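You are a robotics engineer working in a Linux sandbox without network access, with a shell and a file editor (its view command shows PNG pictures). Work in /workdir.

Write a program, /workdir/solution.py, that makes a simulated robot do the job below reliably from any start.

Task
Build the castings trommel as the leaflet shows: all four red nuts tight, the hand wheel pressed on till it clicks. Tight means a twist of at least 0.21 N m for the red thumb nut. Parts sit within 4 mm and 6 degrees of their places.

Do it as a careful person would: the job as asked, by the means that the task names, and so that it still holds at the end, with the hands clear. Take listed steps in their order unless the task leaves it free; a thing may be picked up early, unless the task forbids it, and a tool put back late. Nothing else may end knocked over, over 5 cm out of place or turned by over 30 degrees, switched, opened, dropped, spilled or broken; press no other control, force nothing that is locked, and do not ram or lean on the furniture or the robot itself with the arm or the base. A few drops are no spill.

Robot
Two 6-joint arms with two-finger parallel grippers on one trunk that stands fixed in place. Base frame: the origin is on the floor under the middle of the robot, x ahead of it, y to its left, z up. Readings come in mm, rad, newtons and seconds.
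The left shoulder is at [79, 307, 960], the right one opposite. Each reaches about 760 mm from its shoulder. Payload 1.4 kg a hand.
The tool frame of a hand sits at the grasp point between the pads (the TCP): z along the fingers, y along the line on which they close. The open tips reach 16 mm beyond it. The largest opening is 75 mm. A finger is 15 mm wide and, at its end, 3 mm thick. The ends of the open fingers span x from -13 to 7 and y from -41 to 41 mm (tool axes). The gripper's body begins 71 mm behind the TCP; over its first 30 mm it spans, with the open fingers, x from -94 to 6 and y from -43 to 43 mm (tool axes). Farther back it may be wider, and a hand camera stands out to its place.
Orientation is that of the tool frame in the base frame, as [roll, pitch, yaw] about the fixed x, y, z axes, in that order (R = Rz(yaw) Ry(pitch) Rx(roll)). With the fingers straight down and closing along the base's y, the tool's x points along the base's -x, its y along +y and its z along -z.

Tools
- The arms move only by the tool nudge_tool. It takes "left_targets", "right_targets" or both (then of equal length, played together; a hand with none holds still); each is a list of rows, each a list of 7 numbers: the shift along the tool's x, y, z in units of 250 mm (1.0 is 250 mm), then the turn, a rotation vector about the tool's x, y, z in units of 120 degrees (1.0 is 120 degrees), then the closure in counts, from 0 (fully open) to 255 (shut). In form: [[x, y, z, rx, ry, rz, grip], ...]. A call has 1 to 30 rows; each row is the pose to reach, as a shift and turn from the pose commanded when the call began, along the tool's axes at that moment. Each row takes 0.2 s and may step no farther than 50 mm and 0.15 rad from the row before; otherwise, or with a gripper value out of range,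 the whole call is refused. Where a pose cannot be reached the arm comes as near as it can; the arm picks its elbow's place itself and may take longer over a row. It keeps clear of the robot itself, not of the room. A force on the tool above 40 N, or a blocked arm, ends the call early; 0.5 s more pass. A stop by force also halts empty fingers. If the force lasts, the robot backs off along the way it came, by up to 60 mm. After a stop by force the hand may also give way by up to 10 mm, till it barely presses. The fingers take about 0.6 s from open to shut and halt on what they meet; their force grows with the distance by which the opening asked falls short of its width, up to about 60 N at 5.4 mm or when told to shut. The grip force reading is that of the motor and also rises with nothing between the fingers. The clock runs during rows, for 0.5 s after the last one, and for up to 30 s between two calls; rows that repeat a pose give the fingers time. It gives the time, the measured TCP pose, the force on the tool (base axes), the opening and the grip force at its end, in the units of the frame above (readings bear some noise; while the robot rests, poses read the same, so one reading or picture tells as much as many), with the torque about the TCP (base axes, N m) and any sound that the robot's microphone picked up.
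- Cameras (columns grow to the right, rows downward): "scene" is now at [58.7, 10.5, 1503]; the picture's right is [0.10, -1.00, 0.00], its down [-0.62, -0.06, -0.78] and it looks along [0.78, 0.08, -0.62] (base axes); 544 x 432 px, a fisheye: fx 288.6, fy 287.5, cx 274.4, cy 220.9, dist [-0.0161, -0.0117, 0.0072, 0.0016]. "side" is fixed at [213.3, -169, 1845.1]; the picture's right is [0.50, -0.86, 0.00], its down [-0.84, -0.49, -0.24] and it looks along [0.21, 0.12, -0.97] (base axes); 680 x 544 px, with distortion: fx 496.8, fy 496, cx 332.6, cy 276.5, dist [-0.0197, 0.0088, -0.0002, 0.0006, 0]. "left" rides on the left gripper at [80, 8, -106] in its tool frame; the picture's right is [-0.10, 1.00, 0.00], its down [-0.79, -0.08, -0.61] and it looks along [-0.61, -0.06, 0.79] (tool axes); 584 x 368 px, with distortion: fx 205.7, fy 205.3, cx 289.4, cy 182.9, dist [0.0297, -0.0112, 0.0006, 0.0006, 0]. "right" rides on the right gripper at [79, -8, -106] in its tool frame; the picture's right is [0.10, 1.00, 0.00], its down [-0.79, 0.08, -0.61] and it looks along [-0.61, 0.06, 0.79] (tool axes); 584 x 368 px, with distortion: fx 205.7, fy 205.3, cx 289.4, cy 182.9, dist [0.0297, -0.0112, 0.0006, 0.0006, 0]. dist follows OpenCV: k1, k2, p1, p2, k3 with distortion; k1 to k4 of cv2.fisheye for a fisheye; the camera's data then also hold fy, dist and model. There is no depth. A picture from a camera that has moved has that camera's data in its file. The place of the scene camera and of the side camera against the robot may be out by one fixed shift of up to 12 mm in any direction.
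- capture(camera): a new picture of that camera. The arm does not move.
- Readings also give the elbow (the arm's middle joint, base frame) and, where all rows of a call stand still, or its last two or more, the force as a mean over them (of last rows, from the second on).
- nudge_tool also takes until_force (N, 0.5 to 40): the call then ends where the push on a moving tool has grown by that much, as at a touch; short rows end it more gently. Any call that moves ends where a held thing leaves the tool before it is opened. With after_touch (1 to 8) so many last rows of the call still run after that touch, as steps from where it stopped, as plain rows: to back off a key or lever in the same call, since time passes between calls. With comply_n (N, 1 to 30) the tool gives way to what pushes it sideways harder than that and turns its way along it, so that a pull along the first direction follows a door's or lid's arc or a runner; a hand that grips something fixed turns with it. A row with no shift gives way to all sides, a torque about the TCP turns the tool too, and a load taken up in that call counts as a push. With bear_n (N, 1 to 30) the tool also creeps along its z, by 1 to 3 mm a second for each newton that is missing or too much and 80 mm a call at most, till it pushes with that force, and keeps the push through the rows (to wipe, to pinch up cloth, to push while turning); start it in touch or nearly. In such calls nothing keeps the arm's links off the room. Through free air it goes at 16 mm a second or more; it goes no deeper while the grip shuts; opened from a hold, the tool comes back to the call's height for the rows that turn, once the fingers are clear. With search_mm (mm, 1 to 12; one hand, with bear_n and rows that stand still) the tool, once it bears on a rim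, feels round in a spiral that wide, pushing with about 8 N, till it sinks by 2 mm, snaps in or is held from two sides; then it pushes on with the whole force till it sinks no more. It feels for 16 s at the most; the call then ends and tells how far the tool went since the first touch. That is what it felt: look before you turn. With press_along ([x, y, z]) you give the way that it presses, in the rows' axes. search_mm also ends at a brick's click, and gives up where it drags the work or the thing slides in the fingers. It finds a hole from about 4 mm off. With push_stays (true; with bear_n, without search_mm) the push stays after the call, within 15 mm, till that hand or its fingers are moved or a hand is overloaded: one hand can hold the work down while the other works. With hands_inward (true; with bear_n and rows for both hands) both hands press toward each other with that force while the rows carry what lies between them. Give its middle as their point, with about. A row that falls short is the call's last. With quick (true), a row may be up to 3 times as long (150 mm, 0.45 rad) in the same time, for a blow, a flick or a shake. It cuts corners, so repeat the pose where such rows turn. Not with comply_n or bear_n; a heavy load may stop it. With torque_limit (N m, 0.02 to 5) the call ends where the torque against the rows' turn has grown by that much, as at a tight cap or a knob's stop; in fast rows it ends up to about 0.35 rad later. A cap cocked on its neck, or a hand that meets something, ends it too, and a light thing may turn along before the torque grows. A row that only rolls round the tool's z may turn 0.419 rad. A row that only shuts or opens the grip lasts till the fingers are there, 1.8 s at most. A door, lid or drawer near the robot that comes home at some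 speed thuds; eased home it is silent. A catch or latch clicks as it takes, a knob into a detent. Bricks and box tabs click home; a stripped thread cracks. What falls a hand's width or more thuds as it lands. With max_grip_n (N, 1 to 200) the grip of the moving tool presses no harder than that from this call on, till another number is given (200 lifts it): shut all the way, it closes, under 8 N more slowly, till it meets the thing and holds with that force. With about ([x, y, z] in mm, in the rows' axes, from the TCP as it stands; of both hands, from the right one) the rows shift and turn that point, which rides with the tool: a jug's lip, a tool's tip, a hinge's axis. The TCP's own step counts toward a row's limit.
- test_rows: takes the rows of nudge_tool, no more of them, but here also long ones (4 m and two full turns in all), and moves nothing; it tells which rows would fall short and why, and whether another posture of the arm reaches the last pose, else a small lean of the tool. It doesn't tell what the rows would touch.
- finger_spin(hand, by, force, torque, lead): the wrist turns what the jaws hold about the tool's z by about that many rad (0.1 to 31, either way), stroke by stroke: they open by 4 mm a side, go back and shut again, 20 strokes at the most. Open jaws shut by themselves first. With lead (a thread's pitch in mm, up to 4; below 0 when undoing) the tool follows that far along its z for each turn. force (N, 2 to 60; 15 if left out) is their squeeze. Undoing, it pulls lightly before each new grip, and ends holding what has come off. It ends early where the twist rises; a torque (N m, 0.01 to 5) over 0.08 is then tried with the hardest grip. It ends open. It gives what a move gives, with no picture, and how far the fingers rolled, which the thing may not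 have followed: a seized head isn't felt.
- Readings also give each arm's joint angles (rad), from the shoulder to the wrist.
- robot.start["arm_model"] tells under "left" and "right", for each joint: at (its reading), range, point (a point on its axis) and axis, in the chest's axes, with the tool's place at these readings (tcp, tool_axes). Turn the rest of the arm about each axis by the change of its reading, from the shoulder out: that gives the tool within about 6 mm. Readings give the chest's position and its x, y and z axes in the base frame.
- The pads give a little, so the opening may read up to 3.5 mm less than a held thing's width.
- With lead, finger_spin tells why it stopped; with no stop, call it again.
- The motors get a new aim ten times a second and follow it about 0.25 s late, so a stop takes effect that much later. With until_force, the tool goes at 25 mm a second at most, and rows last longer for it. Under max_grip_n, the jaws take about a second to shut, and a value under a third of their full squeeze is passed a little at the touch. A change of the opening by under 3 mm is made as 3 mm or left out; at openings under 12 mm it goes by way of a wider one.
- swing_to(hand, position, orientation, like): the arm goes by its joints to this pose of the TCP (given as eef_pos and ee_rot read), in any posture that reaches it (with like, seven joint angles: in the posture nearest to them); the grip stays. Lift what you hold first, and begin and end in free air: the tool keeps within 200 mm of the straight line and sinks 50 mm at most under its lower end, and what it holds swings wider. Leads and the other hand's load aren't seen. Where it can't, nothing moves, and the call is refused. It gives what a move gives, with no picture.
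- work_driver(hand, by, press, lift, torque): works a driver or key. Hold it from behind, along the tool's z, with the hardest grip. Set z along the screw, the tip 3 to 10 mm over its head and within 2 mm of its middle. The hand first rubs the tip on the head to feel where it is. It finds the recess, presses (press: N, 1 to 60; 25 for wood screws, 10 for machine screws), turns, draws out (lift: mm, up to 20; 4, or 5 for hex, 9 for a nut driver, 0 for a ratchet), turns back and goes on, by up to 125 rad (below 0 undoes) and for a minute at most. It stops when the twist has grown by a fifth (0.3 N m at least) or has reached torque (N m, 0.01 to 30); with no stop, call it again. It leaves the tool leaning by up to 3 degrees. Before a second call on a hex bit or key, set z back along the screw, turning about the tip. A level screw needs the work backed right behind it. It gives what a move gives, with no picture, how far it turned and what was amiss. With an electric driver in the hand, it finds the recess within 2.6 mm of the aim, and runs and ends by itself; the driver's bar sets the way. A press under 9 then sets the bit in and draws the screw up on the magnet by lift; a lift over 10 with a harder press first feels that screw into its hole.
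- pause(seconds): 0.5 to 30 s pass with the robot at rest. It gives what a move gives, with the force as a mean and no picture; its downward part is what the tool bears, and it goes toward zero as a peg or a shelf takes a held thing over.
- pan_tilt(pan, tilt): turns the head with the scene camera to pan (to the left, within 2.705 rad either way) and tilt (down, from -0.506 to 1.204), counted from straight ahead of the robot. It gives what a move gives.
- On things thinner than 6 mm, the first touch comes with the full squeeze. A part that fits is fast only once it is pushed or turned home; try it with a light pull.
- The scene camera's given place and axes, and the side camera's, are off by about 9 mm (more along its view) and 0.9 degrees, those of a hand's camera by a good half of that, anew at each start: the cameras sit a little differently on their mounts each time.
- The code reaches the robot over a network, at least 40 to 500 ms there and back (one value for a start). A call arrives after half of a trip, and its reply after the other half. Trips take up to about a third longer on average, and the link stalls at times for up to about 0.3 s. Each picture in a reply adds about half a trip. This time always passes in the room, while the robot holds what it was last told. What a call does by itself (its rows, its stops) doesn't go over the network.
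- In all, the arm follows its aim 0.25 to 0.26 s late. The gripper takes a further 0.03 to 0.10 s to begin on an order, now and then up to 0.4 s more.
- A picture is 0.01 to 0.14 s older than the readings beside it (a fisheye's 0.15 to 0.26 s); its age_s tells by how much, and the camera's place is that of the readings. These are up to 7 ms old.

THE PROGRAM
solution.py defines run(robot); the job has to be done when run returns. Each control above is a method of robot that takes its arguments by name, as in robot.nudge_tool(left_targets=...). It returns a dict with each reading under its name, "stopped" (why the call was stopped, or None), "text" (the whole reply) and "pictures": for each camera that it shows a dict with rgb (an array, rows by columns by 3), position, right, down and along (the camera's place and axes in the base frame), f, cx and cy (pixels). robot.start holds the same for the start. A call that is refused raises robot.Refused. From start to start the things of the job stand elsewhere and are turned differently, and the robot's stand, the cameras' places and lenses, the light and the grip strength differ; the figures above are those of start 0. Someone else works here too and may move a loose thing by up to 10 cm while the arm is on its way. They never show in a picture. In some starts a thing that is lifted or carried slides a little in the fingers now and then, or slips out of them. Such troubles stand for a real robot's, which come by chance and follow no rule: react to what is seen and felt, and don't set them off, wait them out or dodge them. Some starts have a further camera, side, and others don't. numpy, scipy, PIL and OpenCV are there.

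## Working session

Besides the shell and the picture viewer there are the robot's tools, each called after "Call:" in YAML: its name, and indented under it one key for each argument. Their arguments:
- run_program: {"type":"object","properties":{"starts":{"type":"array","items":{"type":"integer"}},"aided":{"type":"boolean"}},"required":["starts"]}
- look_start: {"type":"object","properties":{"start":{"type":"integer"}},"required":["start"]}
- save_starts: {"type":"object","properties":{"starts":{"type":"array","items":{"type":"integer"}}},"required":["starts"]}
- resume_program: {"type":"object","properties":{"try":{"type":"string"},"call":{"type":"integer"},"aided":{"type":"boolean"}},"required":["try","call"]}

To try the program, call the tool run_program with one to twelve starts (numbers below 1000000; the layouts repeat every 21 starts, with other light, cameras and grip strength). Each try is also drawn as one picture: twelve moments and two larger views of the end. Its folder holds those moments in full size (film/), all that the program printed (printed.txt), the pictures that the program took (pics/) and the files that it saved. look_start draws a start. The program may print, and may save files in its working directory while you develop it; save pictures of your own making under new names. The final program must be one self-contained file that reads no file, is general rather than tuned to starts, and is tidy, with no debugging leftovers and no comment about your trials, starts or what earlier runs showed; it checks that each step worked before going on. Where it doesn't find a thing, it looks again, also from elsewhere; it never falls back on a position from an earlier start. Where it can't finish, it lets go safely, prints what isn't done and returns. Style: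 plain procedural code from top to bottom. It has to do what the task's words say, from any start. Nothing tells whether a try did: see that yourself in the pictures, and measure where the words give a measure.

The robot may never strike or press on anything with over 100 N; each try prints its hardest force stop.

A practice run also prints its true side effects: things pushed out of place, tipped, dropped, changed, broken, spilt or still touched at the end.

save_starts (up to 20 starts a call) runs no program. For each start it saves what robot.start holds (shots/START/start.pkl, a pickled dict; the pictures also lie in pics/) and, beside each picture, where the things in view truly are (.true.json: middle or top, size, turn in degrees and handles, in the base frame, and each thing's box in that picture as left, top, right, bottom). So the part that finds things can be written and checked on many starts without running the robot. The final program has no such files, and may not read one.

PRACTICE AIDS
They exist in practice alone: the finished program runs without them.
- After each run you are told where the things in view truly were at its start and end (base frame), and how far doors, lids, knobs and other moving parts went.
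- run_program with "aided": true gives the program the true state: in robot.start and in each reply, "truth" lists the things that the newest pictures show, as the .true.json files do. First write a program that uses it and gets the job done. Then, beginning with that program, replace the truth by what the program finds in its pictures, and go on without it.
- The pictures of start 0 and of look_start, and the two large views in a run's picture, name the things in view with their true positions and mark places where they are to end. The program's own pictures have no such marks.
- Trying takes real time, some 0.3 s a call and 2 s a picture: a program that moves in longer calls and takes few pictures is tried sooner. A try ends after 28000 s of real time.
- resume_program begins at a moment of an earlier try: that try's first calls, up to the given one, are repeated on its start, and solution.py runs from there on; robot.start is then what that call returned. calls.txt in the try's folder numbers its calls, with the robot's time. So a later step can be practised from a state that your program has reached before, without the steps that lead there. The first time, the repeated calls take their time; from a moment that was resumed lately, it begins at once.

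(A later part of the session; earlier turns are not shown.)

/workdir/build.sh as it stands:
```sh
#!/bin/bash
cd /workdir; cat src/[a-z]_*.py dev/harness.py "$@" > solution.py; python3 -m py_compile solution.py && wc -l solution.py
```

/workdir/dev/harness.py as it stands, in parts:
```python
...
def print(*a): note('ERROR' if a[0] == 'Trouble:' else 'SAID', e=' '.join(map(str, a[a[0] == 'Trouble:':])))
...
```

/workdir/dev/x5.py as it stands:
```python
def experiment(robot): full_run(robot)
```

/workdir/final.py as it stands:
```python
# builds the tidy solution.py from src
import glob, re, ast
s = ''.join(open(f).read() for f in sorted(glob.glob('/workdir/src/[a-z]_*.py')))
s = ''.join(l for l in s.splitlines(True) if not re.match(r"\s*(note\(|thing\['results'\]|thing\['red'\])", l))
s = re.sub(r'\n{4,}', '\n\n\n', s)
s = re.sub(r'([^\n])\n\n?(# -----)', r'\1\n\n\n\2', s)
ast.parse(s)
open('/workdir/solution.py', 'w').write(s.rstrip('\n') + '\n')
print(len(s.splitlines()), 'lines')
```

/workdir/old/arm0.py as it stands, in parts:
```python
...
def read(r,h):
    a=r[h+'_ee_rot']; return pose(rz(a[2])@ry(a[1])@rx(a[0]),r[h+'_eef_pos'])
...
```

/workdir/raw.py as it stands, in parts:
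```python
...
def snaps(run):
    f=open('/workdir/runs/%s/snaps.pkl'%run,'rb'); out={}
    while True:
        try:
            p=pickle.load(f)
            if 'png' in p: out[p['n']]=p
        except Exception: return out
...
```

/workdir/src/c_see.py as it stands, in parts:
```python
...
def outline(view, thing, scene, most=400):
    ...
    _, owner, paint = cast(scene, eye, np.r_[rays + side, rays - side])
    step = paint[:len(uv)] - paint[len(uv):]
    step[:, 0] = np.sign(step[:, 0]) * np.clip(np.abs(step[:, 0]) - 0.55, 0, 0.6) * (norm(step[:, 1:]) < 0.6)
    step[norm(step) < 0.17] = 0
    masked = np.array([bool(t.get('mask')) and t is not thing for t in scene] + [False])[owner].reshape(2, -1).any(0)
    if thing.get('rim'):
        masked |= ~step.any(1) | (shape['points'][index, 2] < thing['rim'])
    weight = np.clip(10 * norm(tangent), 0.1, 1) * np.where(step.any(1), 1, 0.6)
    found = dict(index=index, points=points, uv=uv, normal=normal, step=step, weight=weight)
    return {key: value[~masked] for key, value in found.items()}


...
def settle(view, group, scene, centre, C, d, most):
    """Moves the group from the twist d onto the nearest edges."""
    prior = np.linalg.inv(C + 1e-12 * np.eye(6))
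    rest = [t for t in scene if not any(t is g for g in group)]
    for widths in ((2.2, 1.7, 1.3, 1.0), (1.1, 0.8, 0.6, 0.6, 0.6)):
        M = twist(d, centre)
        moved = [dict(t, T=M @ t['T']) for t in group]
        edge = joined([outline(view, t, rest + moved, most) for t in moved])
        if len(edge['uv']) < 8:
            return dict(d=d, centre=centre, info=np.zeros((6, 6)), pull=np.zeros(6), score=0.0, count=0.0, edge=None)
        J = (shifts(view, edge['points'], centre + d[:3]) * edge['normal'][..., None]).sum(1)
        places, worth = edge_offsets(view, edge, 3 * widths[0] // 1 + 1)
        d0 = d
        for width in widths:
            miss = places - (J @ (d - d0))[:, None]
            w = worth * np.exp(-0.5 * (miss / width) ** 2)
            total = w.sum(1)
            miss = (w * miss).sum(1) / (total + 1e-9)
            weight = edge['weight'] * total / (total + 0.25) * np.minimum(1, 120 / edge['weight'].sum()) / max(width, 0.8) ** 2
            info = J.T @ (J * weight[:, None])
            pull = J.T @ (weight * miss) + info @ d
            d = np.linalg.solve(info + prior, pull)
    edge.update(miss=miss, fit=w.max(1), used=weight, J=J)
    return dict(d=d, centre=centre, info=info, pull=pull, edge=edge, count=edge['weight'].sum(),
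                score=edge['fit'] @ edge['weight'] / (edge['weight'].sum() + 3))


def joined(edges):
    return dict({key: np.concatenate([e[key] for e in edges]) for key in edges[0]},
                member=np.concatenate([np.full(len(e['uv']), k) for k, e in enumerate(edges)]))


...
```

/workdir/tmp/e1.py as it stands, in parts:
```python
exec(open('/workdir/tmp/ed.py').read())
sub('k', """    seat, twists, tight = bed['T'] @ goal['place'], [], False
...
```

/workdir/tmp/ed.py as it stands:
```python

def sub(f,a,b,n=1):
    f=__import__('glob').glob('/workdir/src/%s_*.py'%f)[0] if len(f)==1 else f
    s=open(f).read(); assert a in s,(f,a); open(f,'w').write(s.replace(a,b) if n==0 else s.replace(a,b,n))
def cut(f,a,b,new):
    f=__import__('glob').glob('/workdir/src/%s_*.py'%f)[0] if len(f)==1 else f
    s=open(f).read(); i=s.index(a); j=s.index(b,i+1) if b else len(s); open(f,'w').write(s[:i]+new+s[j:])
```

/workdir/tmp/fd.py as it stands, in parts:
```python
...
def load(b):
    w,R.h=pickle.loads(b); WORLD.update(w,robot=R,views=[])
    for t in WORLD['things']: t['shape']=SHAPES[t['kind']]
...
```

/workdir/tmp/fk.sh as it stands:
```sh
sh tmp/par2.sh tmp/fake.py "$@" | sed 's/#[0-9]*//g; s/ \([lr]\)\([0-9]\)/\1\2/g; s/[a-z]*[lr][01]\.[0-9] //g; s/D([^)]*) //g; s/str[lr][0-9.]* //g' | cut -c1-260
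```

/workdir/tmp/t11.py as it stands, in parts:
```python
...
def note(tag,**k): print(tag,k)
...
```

```bash
cd /workdir && export OMP_NUM_THREADS=1 OPENBLAS_NUM_THREADS=1 && cat tmp/fd.py | head -40; ./build.sh dev/x5.py && (time python3 tmp/fd.py 3) 2>&1 | tail -8 | cut -c1-400; cat > tmp/e2.py <<'EOF'
exec(open('/workdir/tmp/ed.py').read())
sub('c', "found = dict(index=index, points=points,", "found = dict(points=points,")
sub('c', "score=0.0, count=0.0, edge=None)", "score=0.0)")
sub('c', """    edge.update(miss=miss, fit=w.max(1), used=weight, J=J)
    return dict(d=d, centre=centre, info=info, pull=pull, edge=edge, count=edge['weight'].sum(),
                score=edge['fit'] @ edge['weight'] / (edge['weight'].sum() + 3))
""", """    return dict(d=d, centre=centre, info=info, pull=pull, score=w.max(1) @ edge['weight'] / (edge['weight'].sum() + 3))
""")
sub('c', """    return dict({key: np.concatenate([e[key] for e in edges]) for key in edges[0]},
                member=np.concatenate([np.full(len(e['uv']), k) for k, e in enumerate(edges)]))
""", """    return {key: np.concatenate([e[key] for e in edges]) for key in edges[0]}
""")
EOF
python3 tmp/e2.py; ./build.sh dev/x5.py && (time python3 tmp/fd.py 3) 2>&1 | tail -8 | cut -c1-400; sh tmp/fk.sh 1 2 5 13 19 20
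```

```text
# smoke test of solution.py (dev build) with a kinematic fake robot: python3 tmp/fake.py START...
import sys,os,pickle,time
for S,KINDS in [(int(a.split(':')[0]),a.split(':')[1:]) for a in sys.argv[1:]]:
    d='/tmp/fd_start%d'%S; os.makedirs(d,exist_ok=True); os.chdir(d); G={'__name__':'sol','KINDS':KINDS}
    exec(compile(open('/workdir/solution.py').read(),'solution.py','exec'),G)
    exec('''
class Robot:
    Refused=ValueError; t=0
    def __init__(s):
        s.h=[dict(shoulder=np.array([60,300*k,960.]),q=PARKED*[k,1,1,1,1,1],w=75.,side=k,name=n) for k,n in((1,'left'),(-1,'right'))]; s.start=s.reply()
    def reply(s,text=''):
        r=dict(t=s.t,stopped=None,text=text)
        for h in s.h:
            T=plain_pose(h,h['q']); q=h['q']; k=-h['side']; n=h['name']
            r.update({n+'_eef_pos':T[:3,3],n+'_ee_rot':Rotation.from_matrix(T[:3,:3]).as_euler('xyz'),n+'_width':h['w'],n+'_ft_torque':[0,0,0.1 if getattr(s,'quick',0) else 1.0],n+'_force':[0,0,0],n+'_joint angles':[k*q[0],q[1],0,q[2],q[3],k*q[4]+PI/2,k*q[5]]})
        return r
    def nudge_tool(s,**k):
        s.quick=k.get('quick')
        for h in s.h:
            rows=k.get(h['name']+'_targets')
            if rows:
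                rows=np.array(rows); assert 1<=len(rows)<=30 and np.isfinite(rows).all(); P=np.array([np.eye(4)]+[pose(rotv(r[3:6]*120*DEG),r[:3]*250) for r in rows]); D=inv(P[:-1])@P[1:]; f=3 if k.get('quick') else 1
                assert norm(D[:,:3,3]).max()<50*f and Rotation.from_matrix(D[:,:3,:3]).magnitude().max()<.15*f
                h['q']=plain_joints(h,plain_pose(h,h['q'])@P[-1]); o=(255-rows[-1,6])/3.4; h['w']=o if o>0.1 else 27.6 if k.get('quick') else h['w'] if h.get('shut') else WORLD.pop('due',9.); h['shut']=o<=0.1; n=len(rows)
        s.t+=n*.2+.9; return s.reply('heard: click' if len([a for a in k if 'targets' in a])>1 else '')
    def pause(s,**k): return s.reply()
    pan_tilt=pause
    def capture(s,camera):
        s.t+=.6; return dict(s.reply(),pictures={camera:dict(rgb=np.zeros((368,584,3),np.uint8),right=X,down=Y,along=Z,position=0*X,f=205.,cx=290.,cy=183.)})
def match(view,group,scene,centre,C,count=3,most=400):
    np.linalg.cholesky(C+1e-12*np.eye(6)); return dict(d=np.zeros(6),centre=centre,info=inv(spread(1,1,1,1,1,1)),pull=np.zeros(6),score=.6,count=50)
def take_stock():
    if WORLD.get('stocked'): return [park(h) for h in WORLD['hands']]
    r=WORLD['robot']; WORLD.update(pickle.load(open('/workdir/tmp/d%d.pkl'%(START%21),'rb')),robot=r,stocked=True); WORLD['head']=[b for b in WORLD['blocks'] if b.get('name')=='scene'][0]
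    for t in WORLD['things']: t['shape']=SHAPES[t['kind']]
    for b in WORLD['blocks']:
        if 'hand' in b: b.setdefault('on',b['hand'])
    note_readings(r.reply())
    for h in WORLD['hands']: h.update(aim=plain_pose(h,h['q']),looks=0)
def find(t,*a,**k):
2396 solution.py
3 sta0:l15*l1 nut0:r18*r12*r0 nut1:r7 nut2:rinf(pos)r18*r14*r0 rol0:l0 rol1:l13*l0 ora0:r8*r0 whi0:r14*r0 pos0:r9*l0 bru0:r16*r2 nut1:r1 dru0:l6*r0 hop0:l8*l0 hop2:l0 hop3:l5*l0 whe0:r0

real	0m50.033s
user	0m49.010s
sys	0m0.393s
2393 solution.py
3 sta0:l15*l1 nut0:r18*r12*r0 nut1:r7 nut2:rinf(pos)r18*r14*r0 rol0:l0 rol1:l13*l0 ora0:r8*r0 whi0:r14*r0 pos0:r9*l0 bru0:r16*r2 nut1:r1 dru0:l6*r0 hop0:l8*l0 hop2:l0 hop3:l5*l0 whe0:r0

real	0m47.879s
user	0m47.327s
sys	0m0.252s
1 cpu 24 sim 1584 sta linf brur4.7 hopl5.5* 
2 cpu 23 sim 1523 drul3.6 
5 cpu 24 sim 1548 stal3.0 brur6.7* brur2.8 
13 cpu 33 sim 1611 sta linf brur2.5 drul4.6* 
19 cpu 34 sim 1598 stal3.5 stal3.0 drul4.9* ERR(no clear way for the left arm) drul4.9* 
20 cpu 26 sim 1562 
```

```bash
cd /workdir && export OMP_NUM_THREADS=1 OPENBLAS_NUM_THREADS=1 && diff -r old/c12 src | grep '^[<>]' | cut -c1-160; python3 final.py && python3 tmp/unused.py && cat > tmp/replay.py <<'EOF'
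# replays the recorded replies of a dev run to the tidy solution.py, as long as the calls agree
import sys,pickle,cv2,numpy as np,time
G={'__name__':'sol'}; exec(compile(open('/workdir/solution.py').read(),'solution.py','exec'),G)
recs={}; f=open('/workdir/runs/%s/snaps.pkl'%sys.argv[1],'rb')
try:
    while True:
        r=pickle.load(f); recs[r['n']]=r
except EOFError: pass
class End(BaseException): pass
class Robot:
    Refused=KeyboardInterrupt; n=0
    def __init__(s): s.start=s.last=recs[1]['r']
    def __getattr__(s,name):
        def go(**k):
            s.n+=1; r=recs.get(s.n)
            if r is None or r.get('call','capture')!=name or (name=='capture' and r['name']!=k['camera']): raise End(s.n,name)
            if name=='capture':
                return dict(s.last,text='',stopped=None,pictures={k['camera']:dict(r['pic'],rgb=cv2.imdecode(r['png'],1))})
            s.last=r['r']; return r['r']
        return go
t=time.time()
try: G['run'](Robot())
except End as e: print('replay ends at',e)
print(sum(x['found'] for x in G['WORLD']['things']),'of',len(G['WORLD']['things']),'found; cpu %.0f'%(time.time()-t))
EOF
timeout 500 python3 tmp/replay.py 018_start1147 2>&1 | tail -30
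```

```text
<     found = dict(index=index, points=points, uv=uv, normal=normal, step=step, weight=weight)
>     found = dict(points=points, uv=uv, normal=normal, step=step, weight=weight)
<             return dict(d=d, centre=centre, info=np.zeros((6, 6)), pull=np.zeros(6), score=0.0, count=0.0, edge=None)
>             return dict(d=d, centre=centre, info=np.zeros((6, 6)), pull=np.zeros(6), score=0.0)
<     edge.update(miss=miss, fit=w.max(1), used=weight, J=J)
<     return dict(d=d, centre=centre, info=info, pull=pull, edge=edge, count=edge['weight'].sum(),
<                 score=edge['fit'] @ edge['weight'] / (edge['weight'].sum() + 3))
>     return dict(d=d, centre=centre, info=info, pull=pull, score=w.max(1) @ edge['weight'] / (edge['weight'].sum() + 3))
<     return dict({key: np.concatenate([e[key] for e in edges]) for key in edges[0]},
<                 member=np.concatenate([np.full(len(e['uv']), k) for k, e in enumerate(edges)]))
>     return {key: np.concatenate([e[key] for e in edges]) for key in edges[0]}
<     for k in np.argsort(costs)[:min(150, np.isfinite(costs).sum())]:
>     for k in np.argsort(costs)[:min(400, np.isfinite(costs).sum())]:
<     seat, twists, tight = bed['T'] @ goal['place'], [], False
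>     seat, turn, twists, tight = bed['T'] @ goal['place'], min(sweep, PI / 2), [], False
<     while len(twists) < 9 and not tight:
<         twists.append(tighten(hand, seat, grasp, min(sweep, PI / 2)))
>     while len(twists) * turn < 4.4 * PI and not tight:
>         twists.append(tighten(hand, seat, grasp, turn))
>     print(f'The nut is tight: the wrist reads {max(twists):.2f} N m.')
>         print('The wheel holds against a pull;', 'it clicked.' if WORLD['clicks'] > clicks else 'no click was heard.')
>         print('In place:', kind)
2292 lines
undefined ['trouble']
unused global _
unused global _
unused fn run
max line 151 1
In place: stand
In place: stand
replay ends at (137, 'nudge_tool')
24 of 24 found; cpu 58
```

```bash
cd /workdir && python3 final.py && grep -c "note(\|truth\|pickle\|open(" solution.py; python3 -m py_compile solution.py && mkdir -p old/c13 && cp src/*.py old/c13/ && cp solution.py old/final1.py && md5sum solution.py && ls runs | sed 's/.*start//' | sort -n | uniq | tail -3
```

```text
2292 lines
0
932cdd6222f3e0aca94b02a58832d904  solution.py
1152
1153
1154
```

Call:
run_program:
  starts: [1155,1156,1157,1158,1159,1160,1161,1162,1163,1164,1165,1166]
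  aided: false

```text
start 1155: the program ran to its end; ended at 1700 s after 738 calls; force stops 0; side effects: none; picture: runs/019_start1155/film.png
truly, at the start (base frame, mm): trommel bed plate middle [530.0, -30.0, 810.0], turned -90.0 degrees; roller stand middle [393.0, 178.0, 775.0], turned -92.0 degrees; white brush post middle [513.0, -230.0, 796.0], turned -92.0 degrees; roller stand middle [392.0, 262.0, 775.0], turned -104.0 degrees; white brush post middle [511.0, -280.0, 796.0], turned -92.0 degrees; yellow roller middle [505.0, 177.0, 769.0], turned -92.0 degrees; yellow roller middle [507.0, 239.0, 769.0], turned -92.0 degrees; yellow roller middle [571.0, 174.0, 769.0], turned -92.0 degrees; yellow roller middle [573.0, 236.0, 769.0], turned -92.0 degrees; black catch pan middle [373.0, -496.0, 764.0], turned -172.0 degrees; orange catch pan middle [403.0, -362.0, 765.0], turned -92.0 degrees; white catch pan middle [490.0, -481.0, 765.0], turned 52.0 degrees; mesh brush middle [650.0, -399.0, 757.0], turned -15.0 degrees; mesh drum middle [598.0, 377.0, 851.0], turned 178.0 degrees; feed hopper middle [439.0, 425.0, 814.0], turned -144.0 degrees; red thumb nut middle [660.0, -213.0, 757.0], turned -105.0 degrees
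truly, at the end (base frame, mm): trommel bed plate middle [428.0, -27.0, 810.0], turned -90.0 degrees; roller stand middle [428.0, 58.0, 780.0], turned -91.0 degrees; white brush post middle [504.0, 17.0, 801.0], turned -2.0 degrees; roller stand middle [428.0, -112.0, 780.0], turned -90.0 degrees; white brush post middle [503.0, -73.0, 801.0], turned 14.0 degrees; yellow roller middle [471.0, -113.0, 799.0], turned -90.0 degrees; yellow roller middle [470.0, 58.0, 799.0], turned -91.0 degrees; yellow roller middle [385.0, -112.0, 799.0], turned -90.0 degrees; yellow roller middle [385.0, 58.0, 799.0], turned -91.0 degrees; black catch pan middle [427.0, 5.0, 770.0], turned -90.0 degrees; orange catch pan middle [428.0, -61.0, 770.0], turned 90.0 degrees; white catch pan middle [427.0, -154.0, 770.0], turned 90.0 degrees; mesh brush middle [495.0, -29.0, 856.0], turned -89.0 degrees; mesh drum middle [428.0, -39.0, 855.0], turned 0.0 degrees; feed hopper middle [428.0, 97.0, 819.0], turned -90.0 degrees; red thumb nut middle [504.0, 17.0, 872.0], turned 154.0 degrees
In place: stand
In place: stand
The nut is tight: the wrist reads 1.02 N m.
In place: nut
The nut is tight: the wrist reads 1.19 N m.
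In place: nut
In place: roller
In place: roller
In place: roller
In place: roller
In place: black_pan
In place: orange_pan
In place: white_pan
In place: post
In place: post
In place: brush
The nut is tight: the wrist reads 0.97 N m.
In place: nut
The nut is tight: the wrist reads 1.02 N m.
In place: nut
In place: drum
In place: hopper
The wheel holds against a pull; it clicked.
In place: wheel
The trommel is built.

start 1156: the program ran to its end; ended at 1299 s after 614 calls; force stops 0; side effects: mesh brush on the floor; picture: runs/019_start1156/film.png
truly, at the start (base frame, mm): trommel bed plate middle [530.0, 70.0, 810.0], turned -90.0 degrees; roller stand middle [366.0, 235.0, 766.0], turned -120.0 degrees; white brush post middle [489.0, -132.0, 796.0], turned -87.0 degrees; roller stand middle [393.0, 382.0, 775.0], turned -93.0 degrees; white brush post middle [491.0, -182.0, 796.0], turned -87.0 degrees; yellow roller middle [501.0, 316.0, 769.0], turned -93.0 degrees; yellow roller middle [505.0, 378.0, 769.0], turned -93.0 degrees; yellow roller middle [567.0, 313.0, 769.0], turned -93.0 degrees; yellow roller middle [570.0, 375.0, 769.0], turned -93.0 degrees; black catch pan middle [402.0, -376.0, 765.0], turned 79.0 degrees; orange catch pan middle [390.0, -272.0, 765.0], turned -87.0 degrees; white catch pan middle [535.0, -365.0, 765.0], turned -87.0 degrees; mesh brush middle [630.0, -273.0, 757.0], turned 99.0 degrees; mesh drum middle [576.0, 534.0, 851.0], turned -58.0 degrees; feed hopper middle [652.0, 373.0, 814.0], turned 131.0 degrees; red thumb nut middle [337.0, -127.0, 757.0], turned -125.0 degrees
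truly, at the end (base frame, mm): trommel bed plate middle [419.0, 89.0, 810.0], turned -89.0 degrees; roller stand middle [417.0, 174.0, 780.0], turned -89.0 degrees; white brush post middle [493.0, 136.0, 801.0], turned -27.0 degrees; roller stand middle [421.0, 3.0, 780.0], turned -88.0 degrees; white brush post middle [495.0, 45.0, 801.0], turned 15.0 degrees; yellow roller middle [463.0, 5.0, 799.0], turned -89.0 degrees; yellow roller middle [459.0, 176.0, 799.0], turned -88.0 degrees; yellow roller middle [380.0, 3.0, 799.0], turned -88.0 degrees; yellow roller middle [374.0, 173.0, 799.0], turned -89.0 degrees; black catch pan middle [417.0, 121.0, 770.0], turned 92.0 degrees; orange catch pan middle [421.0, 55.0, 770.0], turned -89.0 degrees; white catch pan middle [423.0, -38.0, 770.0], turned -88.0 degrees; mesh brush middle [187.0, -216.0, 34.0], turned -8.0 degrees; mesh drum middle [576.0, 534.0, 851.0], turned -58.0 degrees; feed hopper middle [652.0, 373.0, 814.0], turned 131.0 degrees; red thumb nut middle [417.0, 174.0, 774.0], turned -119.0 degrees
Trouble: the stand slipped out of the fingers
In place: stand
Trouble: the stand is not where it was
In place: stand
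The nut is tight: the wrist reads 1.01 N m.
In place: nut
The nut is tight: the wrist reads 1.06 N m.
In place: nut
In place: roller
In place: roller
In place: roller
In place: roller
In place: black_pan
In place: orange_pan
In place: white_pan
In place: post
In place: post
Trouble: the brush slipped out of the fingers
Trouble: the brush was not found
Trouble: no hand can take the brush
Trouble: no hand can take the brush
Trouble: the brush is not where it was
Not done: brush, nut, nut, drum, hopper, wheel

start 1157: the program ran to its end; ended at 1651 s after 698 calls; force stops 0; side effects: none; picture: runs/019_start1157/film.png
truly, at the start (base frame, mm): trommel bed plate middle [530.0, 70.0, 810.0], turned -90.0 degrees; roller stand middle [410.0, 267.0, 775.0], turned -90.0 degrees; white brush post middle [510.0, -127.0, 796.0], turned -90.0 degrees; roller stand middle [394.0, 381.0, 775.0], turned 90.0 degrees; white brush post middle [510.0, -177.0, 796.0], turned -90.0 degrees; yellow roller middle [521.0, 270.0, 769.0], turned -90.0 degrees; yellow roller middle [521.0, 332.0, 769.0], turned -90.0 degrees; yellow roller middle [587.0, 270.0, 769.0], turned -90.0 degrees; yellow roller middle [587.0, 332.0, 769.0], turned -90.0 degrees; black catch pan middle [369.0, -394.0, 764.0], turned -142.0 degrees; orange catch pan middle [405.0, -263.0, 765.0], turned -90.0 degrees; white catch pan middle [498.0, -356.0, 765.0], turned -62.0 degrees; mesh brush middle [656.0, -249.0, 757.0], turned -90.0 degrees; mesh drum middle [575.0, 485.0, 851.0], turned 18.0 degrees; feed hopper middle [427.0, 489.0, 814.0], turned -14.0 degrees; red thumb nut middle [460.0, -154.0, 757.0], turned 82.0 degrees
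truly, at the end (base frame, mm): trommel bed plate middle [419.0, 69.0, 810.0], turned -90.0 degrees; roller stand middle [418.0, 154.0, 780.0], turned -91.0 degrees; white brush post middle [494.0, 113.0, 801.0], turned 0.0 degrees; roller stand middle [418.0, -16.0, 780.0], turned 90.0 degrees; white brush post middle [495.0, 23.0, 801.0], turned -1.0 degrees; yellow roller middle [461.0, -16.0, 799.0], turned -90.0 degrees; yellow roller middle [461.0, 154.0, 799.0], turned -91.0 degrees; yellow roller middle [376.0, -16.0, 799.0], turned -90.0 degrees; yellow roller middle [375.0, 154.0, 799.0], turned -91.0 degrees; black catch pan middle [419.0, 102.0, 770.0], turned -90.0 degrees; orange catch pan middle [418.0, 36.0, 770.0], turned 90.0 degrees; white catch pan middle [419.0, -58.0, 770.0], turned -90.0 degrees; mesh brush middle [486.0, 67.0, 856.0], turned -89.0 degrees; mesh drum middle [418.0, 59.0, 855.0], turned -180.0 degrees; feed hopper middle [419.0, 193.0, 819.0], turned -91.0 degrees; red thumb nut middle [418.0, -16.0, 774.0], turned 43.0 degrees
In place: stand
In place: stand
The nut is tight: the wrist reads 1.02 N m.
In place: nut
The nut is tight: the wrist reads 1.06 N m.
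In place: nut
In place: roller
In place: roller
In place: roller
In place: roller
In place: black_pan
In place: orange_pan
In place: white_pan
In place: post
In place: post
In place: brush
The nut is tight: the wrist reads 0.95 N m.
In place: nut
The nut is tight: the wrist reads 0.97 N m.
In place: nut
In place: drum
In place: hopper
The wheel holds against a pull; it clicked.
In place: wheel
The trommel is built.

start 1158: the program ran to its end; ended at 1674 s after 730 calls; force stops 0; side effects: none; picture: runs/019_start1158/film.png
truly, at the start (base frame, mm): trommel bed plate middle [466.0, 172.0, 810.0], turned -90.0 degrees; roller stand middle [364.0, 369.0, 775.0], turned -89.0 degrees; white brush post middle [460.0, -27.0, 796.0], turned -90.0 degrees; roller stand middle [363.0, 431.0, 775.0], turned -89.0 degrees; white brush post middle [460.0, -77.0, 796.0], turned -90.0 degrees; yellow roller middle [475.0, 374.0, 769.0], turned -89.0 degrees; yellow roller middle [474.0, 436.0, 769.0], turned -89.0 degrees; yellow roller middle [541.0, 376.0, 769.0], turned -89.0 degrees; yellow roller middle [540.0, 438.0, 769.0], turned -89.0 degrees; black catch pan middle [321.0, -269.0, 765.0], turned -65.0 degrees; orange catch pan middle [355.0, -163.0, 765.0], turned -90.0 degrees; white catch pan middle [517.0, -260.0, 765.0], turned 119.0 degrees; mesh brush middle [620.0, -247.0, 757.0], turned -86.0 degrees; mesh drum middle [605.0, 545.0, 851.0], turned -61.0 degrees; feed hopper middle [382.0, 621.0, 814.0], turned 96.0 degrees; red thumb nut middle [309.0, -14.0, 757.0], turned 30.0 degrees
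truly, at the end (base frame, mm): trommel bed plate middle [402.0, 171.0, 810.0], turned -91.0 degrees; roller stand middle [403.0, 257.0, 780.0], turned -91.0 degrees; white brush post middle [478.0, 216.0, 801.0], turned 17.0 degrees; roller stand middle [402.0, 86.0, 780.0], turned -90.0 degrees; white brush post middle [477.0, 125.0, 801.0], turned 18.0 degrees; yellow roller middle [445.0, 87.0, 799.0], turned -90.0 degrees; yellow roller middle [446.0, 256.0, 799.0], turned -91.0 degrees; yellow roller middle [359.0, 87.0, 799.0], turned -90.0 degrees; yellow roller middle [360.0, 257.0, 799.0], turned -91.0 degrees; black catch pan middle [403.0, 207.0, 770.0], turned -91.0 degrees; orange catch pan middle [403.0, 138.0, 770.0], turned -91.0 degrees; white catch pan middle [402.0, 45.0, 770.0], turned 90.0 degrees; mesh brush middle [469.0, 171.0, 856.0], turned 90.0 degrees; mesh drum middle [402.0, 159.0, 855.0], turned 180.0 degrees; feed hopper middle [403.0, 296.0, 819.0], turned -91.0 degrees; red thumb nut middle [403.0, 256.0, 774.0], turned -45.0 degrees
In place: stand
In place: stand
The nut is tight: the wrist reads 1.13 N m.
In place: nut
The nut is tight: the wrist reads 1.01 N m.
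In place: nut
In place: roller
In place: roller
In place: roller
In place: roller
In place: black_pan
In place: orange_pan
In place: white_pan
In place: post
In place: post
Trouble: the brush slipped out of the fingers
Trouble: the brush slipped out of the fingers
In place: brush
The nut is tight: the wrist reads 0.97 N m.
In place: nut
Trouble: the nut is not where it was
The nut is tight: the wrist reads 1.00 N m.
In place: nut
In place: drum
In place: hopper
Trouble: the wheel is not where it was
The wheel holds against a pull; it clicked.
In place: wheel
The trommel is built.

start 1159: the program ran to its end; ended at 1806 s after 669 calls; force stops 0; side effects: none; picture: runs/019_start1159/film.png
truly, at the start (base frame, mm): trommel bed plate middle [530.0, 70.0, 810.0], turned -90.0 degrees; roller stand middle [410.0, 267.0, 775.0], turned -90.0 degrees; white brush post middle [510.0, -127.0, 796.0], turned -90.0 degrees; roller stand middle [327.0, 460.0, 773.0], turned 161.0 degrees; white brush post middle [510.0, -177.0, 796.0], turned -90.0 degrees; yellow roller middle [521.0, 270.0, 769.0], turned -90.0 degrees; yellow roller middle [521.0, 332.0, 769.0], turned -90.0 degrees; yellow roller middle [587.0, 270.0, 769.0], turned -90.0 degrees; yellow roller middle [587.0, 332.0, 769.0], turned -90.0 degrees; black catch pan middle [449.0, -375.0, 765.0], turned 161.0 degrees; orange catch pan middle [392.0, -259.0, 765.0], turned 86.0 degrees; white catch pan middle [594.0, -356.0, 765.0], turned -114.0 degrees; mesh brush middle [654.0, -225.0, 757.0], turned -90.0 degrees; mesh drum middle [703.0, 443.0, 849.0], turned -125.0 degrees; feed hopper middle [388.0, 338.0, 814.0], turned -103.0 degrees; red thumb nut middle [372.0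, -127.0, 757.0], turned -90.0 degrees
truly, at the end (base frame, mm): trommel bed plate middle [417.0, 68.0, 810.0], turned -89.0 degrees; roller stand middle [417.0, 153.0, 780.0], turned -89.0 degrees; white brush post middle [492.0, 114.0, 801.0], turned -44.0 degrees; roller stand middle [417.0, -17.0, 780.0], turned 91.0 degrees; white brush post middle [493.0, 24.0, 801.0], turned 0.0 degrees; yellow roller middle [460.0, -16.0, 799.0], turned -89.0 degrees; yellow roller middle [459.0, 154.0, 799.0], turned -90.0 degrees; yellow roller middle [375.0, -17.0, 799.0], turned -89.0 degrees; yellow roller middle [374.0, 153.0, 799.0], turned -89.0 degrees; black catch pan middle [417.0, 102.0, 770.0], turned -89.0 degrees; orange catch pan middle [419.0, 33.0, 770.0], turned 91.0 degrees; white catch pan middle [419.0, -58.0, 770.0], turned -89.0 degrees; mesh brush middle [484.0, 70.0, 856.0], turned -88.0 degrees; mesh drum middle [417.0, 56.0, 855.0], turned -180.0 degrees; feed hopper middle [415.0, 191.0, 819.0], turned -89.0 degrees; red thumb nut middle [416.0, 153.0, 774.0], turned -70.0 degrees
In place: stand
In place: stand
The nut is tight: the wrist reads 0.97 N m.
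In place: nut
The nut is tight: the wrist reads 0.98 N m.
In place: nut
In place: roller
In place: roller
In place: roller
In place: roller
In place: black_pan
In place: orange_pan
In place: white_pan
In place: post
In place: post
In place: brush
The nut is tight: the wrist reads 1.05 N m.
In place: nut
The nut is tight: the wrist reads 1.11 N m.
In place: nut
In place: drum
In place: hopper
The wheel holds against a pull; it clicked.
In place: wheel
The trommel is built.

start 1160: the program ran to its end; ended at 1759 s after 710 calls; force stops 0; side effects: none; picture: runs/019_start1160/film.png
truly, at the start (base frame, mm): trommel bed plate middle [480.0, 120.0, 810.0], turned -90.0 degrees; roller stand middle [305.0, 570.0, 775.0], turned -29.0 degrees; white brush post middle [460.0, -77.0, 796.0], turned -90.0 degrees; roller stand middle [337.0, 423.0, 775.0], turned -65.0 degrees; white brush post middle [460.0, -127.0, 796.0], turned -90.0 degrees; yellow roller middle [476.0, 351.0, 769.0], turned -91.0 degrees; yellow roller middle [477.0, 413.0, 769.0], turned -91.0 degrees; yellow roller middle [542.0, 350.0, 769.0], turned -91.0 degrees; yellow roller middle [543.0, 412.0, 769.0], turned -91.0 degrees; black catch pan middle [322.0, -332.0, 765.0], turned -172.0 degrees; orange catch pan middle [355.0, -213.0, 765.0], turned -90.0 degrees; white catch pan middle [468.0, -294.0, 765.0], turned -173.0 degrees; mesh brush middle [630.0, -253.0, 757.0], turned 65.0 degrees; mesh drum middle [504.0, 527.0, 851.0], turned 166.0 degrees; feed hopper middle [387.0, 523.0, 814.0], turned -91.0 degrees; red thumb nut middle [578.0, -104.0, 757.0], turned 138.0 degrees
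truly, at the end (base frame, mm): trommel bed plate middle [417.0, 131.0, 810.0], turned -89.0 degrees; roller stand middle [420.0, 46.0, 780.0], turned -89.0 degrees; white brush post middle [492.0, 178.0, 801.0], turned 22.0 degrees; roller stand middle [417.0, 216.0, 780.0], turned -89.0 degrees; white brush post middle [494.0, 87.0, 801.0], turned 3.0 degrees; yellow roller middle [463.0, 46.0, 799.0], turned -89.0 degrees; yellow roller middle [459.0, 216.0, 799.0], turned -89.0 degrees; yellow roller middle [378.0, 44.0, 799.0], turned -89.0 degrees; yellow roller middle [374.0, 214.0, 799.0], turned -89.0 degrees; black catch pan middle [416.0, 164.0, 770.0], turned -89.0 degrees; orange catch pan middle [418.0, 96.0, 770.0], turned -89.0 degrees; white catch pan middle [421.0, 4.0, 770.0], turned 91.0 degrees; mesh brush middle [485.0, 132.0, 856.0], turned -89.0 degrees; mesh drum middle [419.0, 118.0, 855.0], turned -179.0 degrees; feed hopper middle [414.0, 255.0, 819.0], turned -90.0 degrees; red thumb nut middle [419.0, 46.0, 774.0], turned 45.0 degrees
In place: stand
In place: stand
The nut is tight: the wrist reads 1.03 N m.
In place: nut
The nut is tight: the wrist reads 1.06 N m.
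In place: nut
In place: roller
In place: roller
In place: roller
In place: roller
In place: black_pan
In place: orange_pan
In place: white_pan
In place: post
In place: post
In place: brush
The nut is tight: the wrist reads 1.09 N m.
In place: nut
The nut is tight: the wrist reads 0.96 N m.
In place: nut
In place: drum
In place: hopper
The wheel holds against a pull; it clicked.
In place: wheel
The trommel is built.

start 1161: the program ran to its end; ended at 1942 s after 710 calls; force stops 0; side effects: none; picture: runs/019_start1161/film.png
truly, at the start (base frame, mm): trommel bed plate middle [530.0, 20.0, 810.0], turned -90.0 degrees; roller stand middle [340.0, 185.0, 775.0], turned -1.0 degrees; white brush post middle [489.0, -200.0, 796.0], turned -87.0 degrees; roller stand middle [408.0, 300.0, 775.0], turned 0.0 degrees; white brush post middle [492.0, -250.0, 796.0], turned -87.0 degrees; yellow roller middle [504.0, 217.0, 769.0], turned -90.0 degrees; yellow roller middle [504.0, 279.0, 769.0], turned -90.0 degrees; yellow roller middle [570.0, 217.0, 769.0], turned -90.0 degrees; yellow roller middle [570.0, 279.0, 769.0], turned -90.0 degrees; black catch pan middle [432.0, -420.0, 765.0], turned 96.0 degrees; orange catch pan middle [392.0, -342.0, 765.0], turned -87.0 degrees; white catch pan middle [651.0, -419.0, 765.0], turned 102.0 degrees; mesh brush middle [613.0, -245.0, 757.0], turned 99.0 degrees; mesh drum middle [599.0, 497.0, 849.0], turned 146.0 degrees; feed hopper middle [366.0, 575.0, 764.0], turned -126.0 degrees; red thumb nut middle [375.0, -142.0, 748.0], turned -89.0 degrees
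truly, at the end (base frame, mm): trommel bed plate middle [407.0, 8.0, 810.0], turned -90.0 degrees; roller stand middle [407.0, -76.0, 780.0], turned 90.0 degrees; white brush post middle [483.0, 53.0, 801.0], turned -30.0 degrees; roller stand middle [406.0, 93.0, 780.0], turned 90.0 degrees; white brush post middle [482.0, -37.0, 801.0], turned 62.0 degrees; yellow roller middle [450.0, -76.0, 799.0], turned -90.0 degrees; yellow roller middle [449.0, 94.0, 799.0], turned -90.0 degrees; yellow roller middle [364.0, -76.0, 799.0], turned -90.0 degrees; yellow roller middle [364.0, 95.0, 799.0], turned -90.0 degrees; black catch pan middle [406.0, 41.0, 770.0], turned -90.0 degrees; orange catch pan middle [406.0, -25.0, 770.0], turned -90.0 degrees; white catch pan middle [406.0, -119.0, 770.0], turned 90.0 degrees; mesh brush middle [474.0, 9.0, 856.0], turned -89.0 degrees; mesh drum middle [407.0, -3.0, 855.0], turned 0.0 degrees; feed hopper middle [407.0, 133.0, 819.0], turned -91.0 degrees; red thumb nut middle [483.0, -37.0, 872.0], turned -69.0 degrees
In place: stand
Trouble: the stand is not where it was
In place: stand
The nut is tight: the wrist reads 0.95 N m.
In place: nut
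The nut is tight: the wrist reads 0.96 N m.
In place: nut
In place: roller
In place: roller
In place: roller
In place: roller
In place: black_pan
In place: orange_pan
In place: white_pan
In place: post
In place: post
In place: brush
The nut is tight: the wrist reads 0.99 N m.
In place: nut
The nut is tight: the wrist reads 0.95 N m.
In place: nut
In place: drum
In place: hopper
The wheel holds against a pull; it clicked.
In place: wheel
The trommel is built.

start 1162: the program ran to its end; ended at 1726 s after 725 calls; force stops 0; side effects: none; picture: runs/019_start1162/film.png
truly, at the start (base frame, mm): trommel bed plate middle [502.0, 28.0, 810.0], turned 8.0 degrees; roller stand middle [399.0, 216.0, 775.0], turned -89.0 degrees; white brush post middle [505.0, -172.0, 796.0], turned -93.0 degrees; roller stand middle [346.0, 361.0, 775.0], turned 177.0 degrees; white brush post middle [503.0, -222.0, 796.0], turned -93.0 degrees; yellow roller middle [510.0, 221.0, 769.0], turned -89.0 degrees; yellow roller middle [509.0, 283.0, 769.0], turned -89.0 degrees; yellow roller middle [576.0, 222.0, 769.0], turned -89.0 degrees; yellow roller middle [575.0, 284.0, 769.0], turned -89.0 degrees; black catch pan middle [390.0, -393.0, 765.0], turned -93.0 degrees; orange catch pan middle [394.0, -303.0, 765.0], turned -93.0 degrees; white catch pan middle [530.0, -408.0, 765.0], turned -93.0 degrees; mesh brush middle [663.0, -271.0, 757.0], turned 178.0 degrees; mesh drum middle [539.0, 387.0, 851.0], turned 110.0 degrees; feed hopper middle [412.0, 332.0, 814.0], turned 97.0 degrees; red thumb nut middle [444.0, -148.0, 757.0], turned -28.0 degrees
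truly, at the end (base frame, mm): trommel bed plate middle [417.0, 21.0, 810.0], turned -89.0 degrees; roller stand middle [415.0, 106.0, 780.0], turned -89.0 degrees; white brush post middle [491.0, 67.0, 801.0], turned 24.0 degrees; roller stand middle [418.0, -64.0, 780.0], turned 91.0 degrees; white brush post middle [493.0, -23.0, 801.0], turned 21.0 degrees; yellow roller middle [460.0, -62.0, 799.0], turned -89.0 degrees; yellow roller middle [457.0, 108.0, 799.0], turned 91.0 degrees; yellow roller middle [375.0, -63.0, 799.0], turned -89.0 degrees; yellow roller middle [372.0, 107.0, 799.0], turned -89.0 degrees; black catch pan middle [417.0, 55.0, 770.0], turned -88.0 degrees; orange catch pan middle [419.0, -11.0, 770.0], turned -89.0 degrees; white catch pan middle [420.0, -105.0, 770.0], turned -88.0 degrees; mesh brush middle [483.0, 23.0, 856.0], turned -88.0 degrees; mesh drum middle [416.0, 9.0, 855.0], turned 1.0 degrees; feed hopper middle [414.0, 145.0, 819.0], turned -90.0 degrees; red thumb nut middle [493.0, -23.0, 872.0], turned -1.0 degrees
Trouble: the stand slipped out of the fingers
In place: stand
In place: stand
The nut is tight: the wrist reads 0.98 N m.
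In place: nut
The nut is tight: the wrist reads 1.05 N m.
In place: nut
In place: roller
In place: roller
In place: roller
In place: roller
In place: black_pan
In place: orange_pan
In place: white_pan
In place: post
In place: post
In place: brush
The nut is tight: the wrist reads 0.98 N m.
In place: nut
The nut is tight: the wrist reads 1.02 N m.
In place: nut
In place: drum
In place: hopper
The wheel holds against a pull; it clicked.
In place: wheel
The trommel is built.

start 1163: the program ran to its end; ended at 1670 s after 727 calls; force stops 0; side effects: none; picture: runs/019_start1163/film.png
truly, at the start (base frame, mm): trommel bed plate middle [501.0, 107.0, 810.0], turned 10.0 degrees; roller stand middle [424.0, 275.0, 775.0], turned -72.0 degrees; white brush post middle [510.0, -128.0, 796.0], turned -89.0 degrees; roller stand middle [353.0, 396.0, 775.0], turned -166.0 degrees; white brush post middle [511.0, -178.0, 796.0], turned -89.0 degrees; yellow roller middle [521.0, 270.0, 769.0], turned -90.0 degrees; yellow roller middle [521.0, 332.0, 769.0], turned -90.0 degrees; yellow roller middle [587.0, 270.0, 769.0], turned -90.0 degrees; yellow roller middle [587.0, 332.0, 769.0], turned -90.0 degrees; black catch pan middle [351.0, -381.0, 765.0], turned -165.0 degrees; orange catch pan middle [407.0, -265.0, 765.0], turned -89.0 degrees; white catch pan middle [499.0, -392.0, 765.0], turned -134.0 degrees; mesh brush middle [655.0, -224.0, 757.0], turned -89.0 degrees; mesh drum middle [623.0, 469.0, 851.0], turned 5.0 degrees; feed hopper middle [419.0, 509.0, 814.0], turned -114.0 degrees; red thumb nut middle [391.0, -96.0, 752.0], turned 126.0 degrees
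truly, at the end (base frame, mm): trommel bed plate middle [413.0, 68.0, 810.0], turned -92.0 degrees; roller stand middle [415.0, 153.0, 780.0], turned -92.0 degrees; white brush post middle [490.0, 111.0, 801.0], turned -29.0 degrees; roller stand middle [411.0, -16.0, 780.0], turned -92.0 degrees; white brush post middle [487.0, 21.0, 801.0], turned 12.0 degrees; yellow roller middle [453.0, -17.0, 799.0], turned -92.0 degrees; yellow roller middle [458.0, 153.0, 799.0], turned -92.0 degrees; yellow roller middle [368.0, -14.0, 799.0], turned -92.0 degrees; yellow roller middle [372.0, 156.0, 799.0], turned -92.0 degrees; black catch pan middle [415.0, 102.0, 770.0], turned -90.0 degrees; orange catch pan middle [412.0, 36.0, 770.0], turned 89.0 degrees; white catch pan middle [410.0, -57.0, 770.0], turned -91.0 degrees; mesh brush middle [480.0, 67.0, 856.0], turned -91.0 degrees; mesh drum middle [412.0, 57.0, 855.0], turned 178.0 degrees; feed hopper middle [416.0, 193.0, 819.0], turned -92.0 degrees; red thumb nut middle [416.0, 153.0, 774.0], turned 37.0 degrees
In place: stand
In place: stand
The nut is tight: the wrist reads 0.96 N m.
In place: nut
The nut is tight: the wrist reads 0.96 N m.
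In place: nut
In place: roller
In place: roller
In place: roller
In place: roller
In place: black_pan
In place: orange_pan
In place: white_pan
In place: post
In place: post
In place: brush
The nut is tight: the wrist reads 0.97 N m.
In place: nut
The nut is tight: the wrist reads 1.12 N m.
In place: nut
In place: drum
In place: hopper
The wheel holds against a pull; it clicked.
In place: wheel
The trommel is built.

start 1164: the program ran to its end; ended at 1766 s after 744 calls; force stops 0; side effects: none; picture: runs/019_start1164/film.png
truly, at the start (base frame, mm): trommel bed plate middle [468.0, 69.0, 810.0], turned 11.0 degrees; roller stand middle [316.0, 244.0, 775.0], turned -119.0 degrees; white brush post middle [443.0, -110.0, 796.0], turned -91.0 degrees; roller stand middle [354.0, 322.0, 775.0], turned 59.0 degrees; white brush post middle [442.0, -160.0, 796.0], turned -91.0 degrees; yellow roller middle [469.0, 246.0, 769.0], turned -90.0 degrees; yellow roller middle [468.0, 308.0, 769.0], turned -90.0 degrees; yellow roller middle [535.0, 246.0, 769.0], turned -90.0 degrees; yellow roller middle [534.0, 308.0, 769.0], turned -90.0 degrees; black catch pan middle [344.0, -362.0, 765.0], turned 124.0 degrees; orange catch pan middle [336.0, -245.0, 765.0], turned -91.0 degrees; white catch pan middle [558.0, -380.0, 764.0], turned 133.0 degrees; mesh brush middle [588.0, -260.0, 757.0], turned -164.0 degrees; mesh drum middle [567.0, 476.0, 851.0], turned 7.0 degrees; feed hopper middle [302.0, 449.0, 814.0], turned -172.0 degrees; red thumb nut middle [305.0, -109.0, 757.0], turned -91.0 degrees
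truly, at the end (base frame, mm): trommel bed plate middle [414.0, 65.0, 810.0], turned -90.0 degrees; roller stand middle [414.0, -20.0, 780.0], turned -91.0 degrees; white brush post middle [490.0, 109.0, 801.0], turned -2.0 degrees; roller stand middle [415.0, 150.0, 780.0], turned 90.0 degrees; white brush post middle [489.0, 19.0, 801.0], turned 16.0 degrees; yellow roller middle [457.0, -21.0, 799.0], turned -91.0 degrees; yellow roller middle [457.0, 149.0, 799.0], turned -90.0 degrees; yellow roller middle [371.0, -20.0, 799.0], turned -91.0 degrees; yellow roller middle [372.0, 150.0, 799.0], turned -90.0 degrees; black catch pan middle [415.0, 99.0, 770.0], turned 91.0 degrees; orange catch pan middle [413.0, 32.0, 770.0], turned -90.0 degrees; white catch pan middle [413.0, -62.0, 770.0], turned -90.0 degrees; mesh brush middle [480.0, 63.0, 856.0], turned -91.0 degrees; mesh drum middle [414.0, 53.0, 855.0], turned 0.0 degrees; feed hopper middle [415.0, 189.0, 819.0], turned -90.0 degrees; red thumb nut middle [415.0, 150.0, 774.0], turned -50.0 degrees
In place: stand
In place: stand
The nut is tight: the wrist reads 0.95 N m.
In place: nut
The nut is tight: the wrist reads 1.03 N m.
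In place: nut
In place: roller
In place: roller
In place: roller
In place: roller
In place: black_pan
In place: orange_pan
In place: white_pan
In place: post
In place: post
In place: brush
The nut is tight: the wrist reads 0.98 N m.
In place: nut
The nut is tight: the wrist reads 1.11 N m.
In place: nut
In place: drum
In place: hopper
The wheel holds against a pull; it clicked.
In place: wheel
The trommel is built.

start 1165: the program ran to its end; ended at 1791 s after 803 calls; force stops 0; side effects: none; picture: runs/019_start1165/film.png
truly, at the start (base frame, mm): trommel bed plate middle [504.0, 24.0, 810.0], turned -170.0 degrees; roller stand middle [405.0, 249.0, 775.0], turned 20.0 degrees; white brush post middle [508.0, -147.0, 796.0], turned -90.0 degrees; roller stand middle [410.0, 492.0, 755.0], turned 88.0 degrees; white brush post middle [508.0, -197.0, 796.0], turned -90.0 degrees; yellow roller middle [515.0, 185.0, 769.0], turned -90.0 degrees; yellow roller middle [516.0, 247.0, 769.0], turned -90.0 degrees; yellow roller middle [581.0, 185.0, 769.0], turned -90.0 degrees; yellow roller middle [582.0, 247.0, 769.0], turned -90.0 degrees; black catch pan middle [402.0, -390.0, 765.0], turned -106.0 degrees; orange catch pan middle [403.0, -283.0, 765.0], turned -90.0 degrees; white catch pan middle [647.0, -417.0, 764.0], turned -30.0 degrees; mesh brush middle [652.0, -245.0, 757.0], turned -90.0 degrees; mesh drum middle [562.0, 392.0, 851.0], turned -1.0 degrees; feed hopper middle [692.0, 309.0, 805.0], turned 30.0 degrees; red thumb nut middle [340.0, -148.0, 757.0], turned 3.0 degrees
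truly, at the end (base frame, mm): trommel bed plate middle [424.0, 19.0, 810.0], turned -92.0 degrees; roller stand middle [426.0, 104.0, 780.0], turned 88.0 degrees; white brush post middle [502.0, 61.0, 801.0], turned -32.0 degrees; roller stand middle [421.0, -66.0, 780.0], turned 88.0 degrees; white brush post middle [498.0, -29.0, 801.0], turned -2.0 degrees; yellow roller middle [464.0, -68.0, 799.0], turned -92.0 degrees; yellow roller middle [469.0, 102.0, 799.0], turned -92.0 degrees; yellow roller middle [378.0, -64.0, 799.0], turned -92.0 degrees; yellow roller middle [384.0, 105.0, 799.0], turned -92.0 degrees; black catch pan middle [425.0, 52.0, 770.0], turned 87.0 degrees; orange catch pan middle [424.0, -16.0, 770.0], turned -92.0 degrees; white catch pan middle [420.0, -107.0, 770.0], turned 87.0 degrees; mesh brush middle [491.0, 16.0, 856.0], turned -90.0 degrees; mesh drum middle [423.0, 8.0, 855.0], turned -2.0 degrees; feed hopper middle [427.0, 143.0, 819.0], turned -92.0 degrees; red thumb nut middle [498.0, -29.0, 872.0], turned 164.0 degrees
In place: stand
In place: stand
The nut is tight: the wrist reads 0.95 N m.
In place: nut
The nut is tight: the wrist reads 0.96 N m.
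In place: nut
In place: roller
In place: roller
In place: roller
In place: roller
In place: black_pan
In place: orange_pan
Trouble: the white_pan is not where it was
In place: white_pan
In place: post
In place: post
In place: brush
The nut is tight: the wrist reads 1.14 N m.
In place: nut
The nut is tight: the wrist reads 0.97 N m.
In place: nut
In place: drum
In place: hopper
The wheel holds against a pull; it clicked.
In place: wheel
The trommel is built.

start 1166: the program ran to its end; ended at 1502 s after 650 calls; force stops 0; side effects: none; picture: runs/019_start1166/film.png
truly, at the start (base frame, mm): trommel bed plate middle [454.0, 18.0, 810.0], turned -89.0 degrees; roller stand middle [310.0, 217.0, 775.0], turned -90.0 degrees; white brush post middle [410.0, -177.0, 796.0], turned -90.0 degrees; roller stand middle [270.0, 285.0, 775.0], turned 96.0 degrees; white brush post middle [410.0, -227.0, 796.0], turned -90.0 degrees; yellow roller middle [421.0, 220.0, 769.0], turned -90.0 degrees; yellow roller middle [421.0, 282.0, 769.0], turned -90.0 degrees; yellow roller middle [487.0, 220.0, 769.0], turned -90.0 degrees; yellow roller middle [487.0, 282.0, 769.0], turned -90.0 degrees; black catch pan middle [315.0, -414.0, 765.0], turned 75.0 degrees; orange catch pan middle [305.0, -313.0, 765.0], turned -90.0 degrees; white catch pan middle [461.0, -433.0, 765.0], turned 53.0 degrees; mesh brush middle [571.0, -405.0, 757.0], turned 91.0 degrees; mesh drum middle [507.0, 499.0, 849.0], turned -78.0 degrees; feed hopper middle [252.0, 426.0, 814.0], turned -65.0 degrees; red thumb nut middle [272.0, -177.0, 757.0], turned -90.0 degrees
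truly, at the end (base frame, mm): trommel bed plate middle [454.0, 18.0, 810.0], turned -89.0 degrees; roller stand middle [453.0, 103.0, 780.0], turned -89.0 degrees; white brush post middle [528.0, 64.0, 801.0], turned 1.0 degrees; roller stand middle [456.0, -66.0, 780.0], turned -89.0 degrees; white brush post middle [530.0, -25.0, 801.0], turned 15.0 degrees; yellow roller middle [414.0, -66.0, 799.0], turned -89.0 degrees; yellow roller middle [411.0, 101.0, 799.0], turned -89.0 degrees; yellow roller middle [499.0, -64.0, 799.0], turned -89.0 degrees; yellow roller middle [496.0, 102.0, 799.0], turned -89.0 degrees; black catch pan middle [452.0, 52.0, 770.0], turned -89.0 degrees; orange catch pan middle [454.0, -14.0, 770.0], turned 91.0 degrees; white catch pan middle [456.0, -109.0, 770.0], turned 91.0 degrees; mesh brush middle [521.0, 20.0, 856.0], turned -87.0 degrees; mesh drum middle [455.0, 5.0, 857.0], turned -179.0 degrees; feed hopper middle [451.0, 143.0, 819.0], turned -89.0 degrees; red thumb nut middle [529.0, 65.0, 872.0], turned -71.0 degrees
In place: stand
In place: stand
The nut is tight: the wrist reads 0.97 N m.
In place: nut
The nut is tight: the wrist reads 1.01 N m.
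In place: nut
In place: roller
In place: roller
In place: roller
In place: roller
In place: black_pan
In place: orange_pan
In place: white_pan
In place: post
In place: post
In place: brush
The nut is tight: the wrist reads 1.07 N m.
In place: nut
The nut is tight: the wrist reads 1.06 N m.
In place: nut
In place: drum
In place: hopper
The wheel holds against a pull; it clicked.
In place: wheel
The trommel is built.
```

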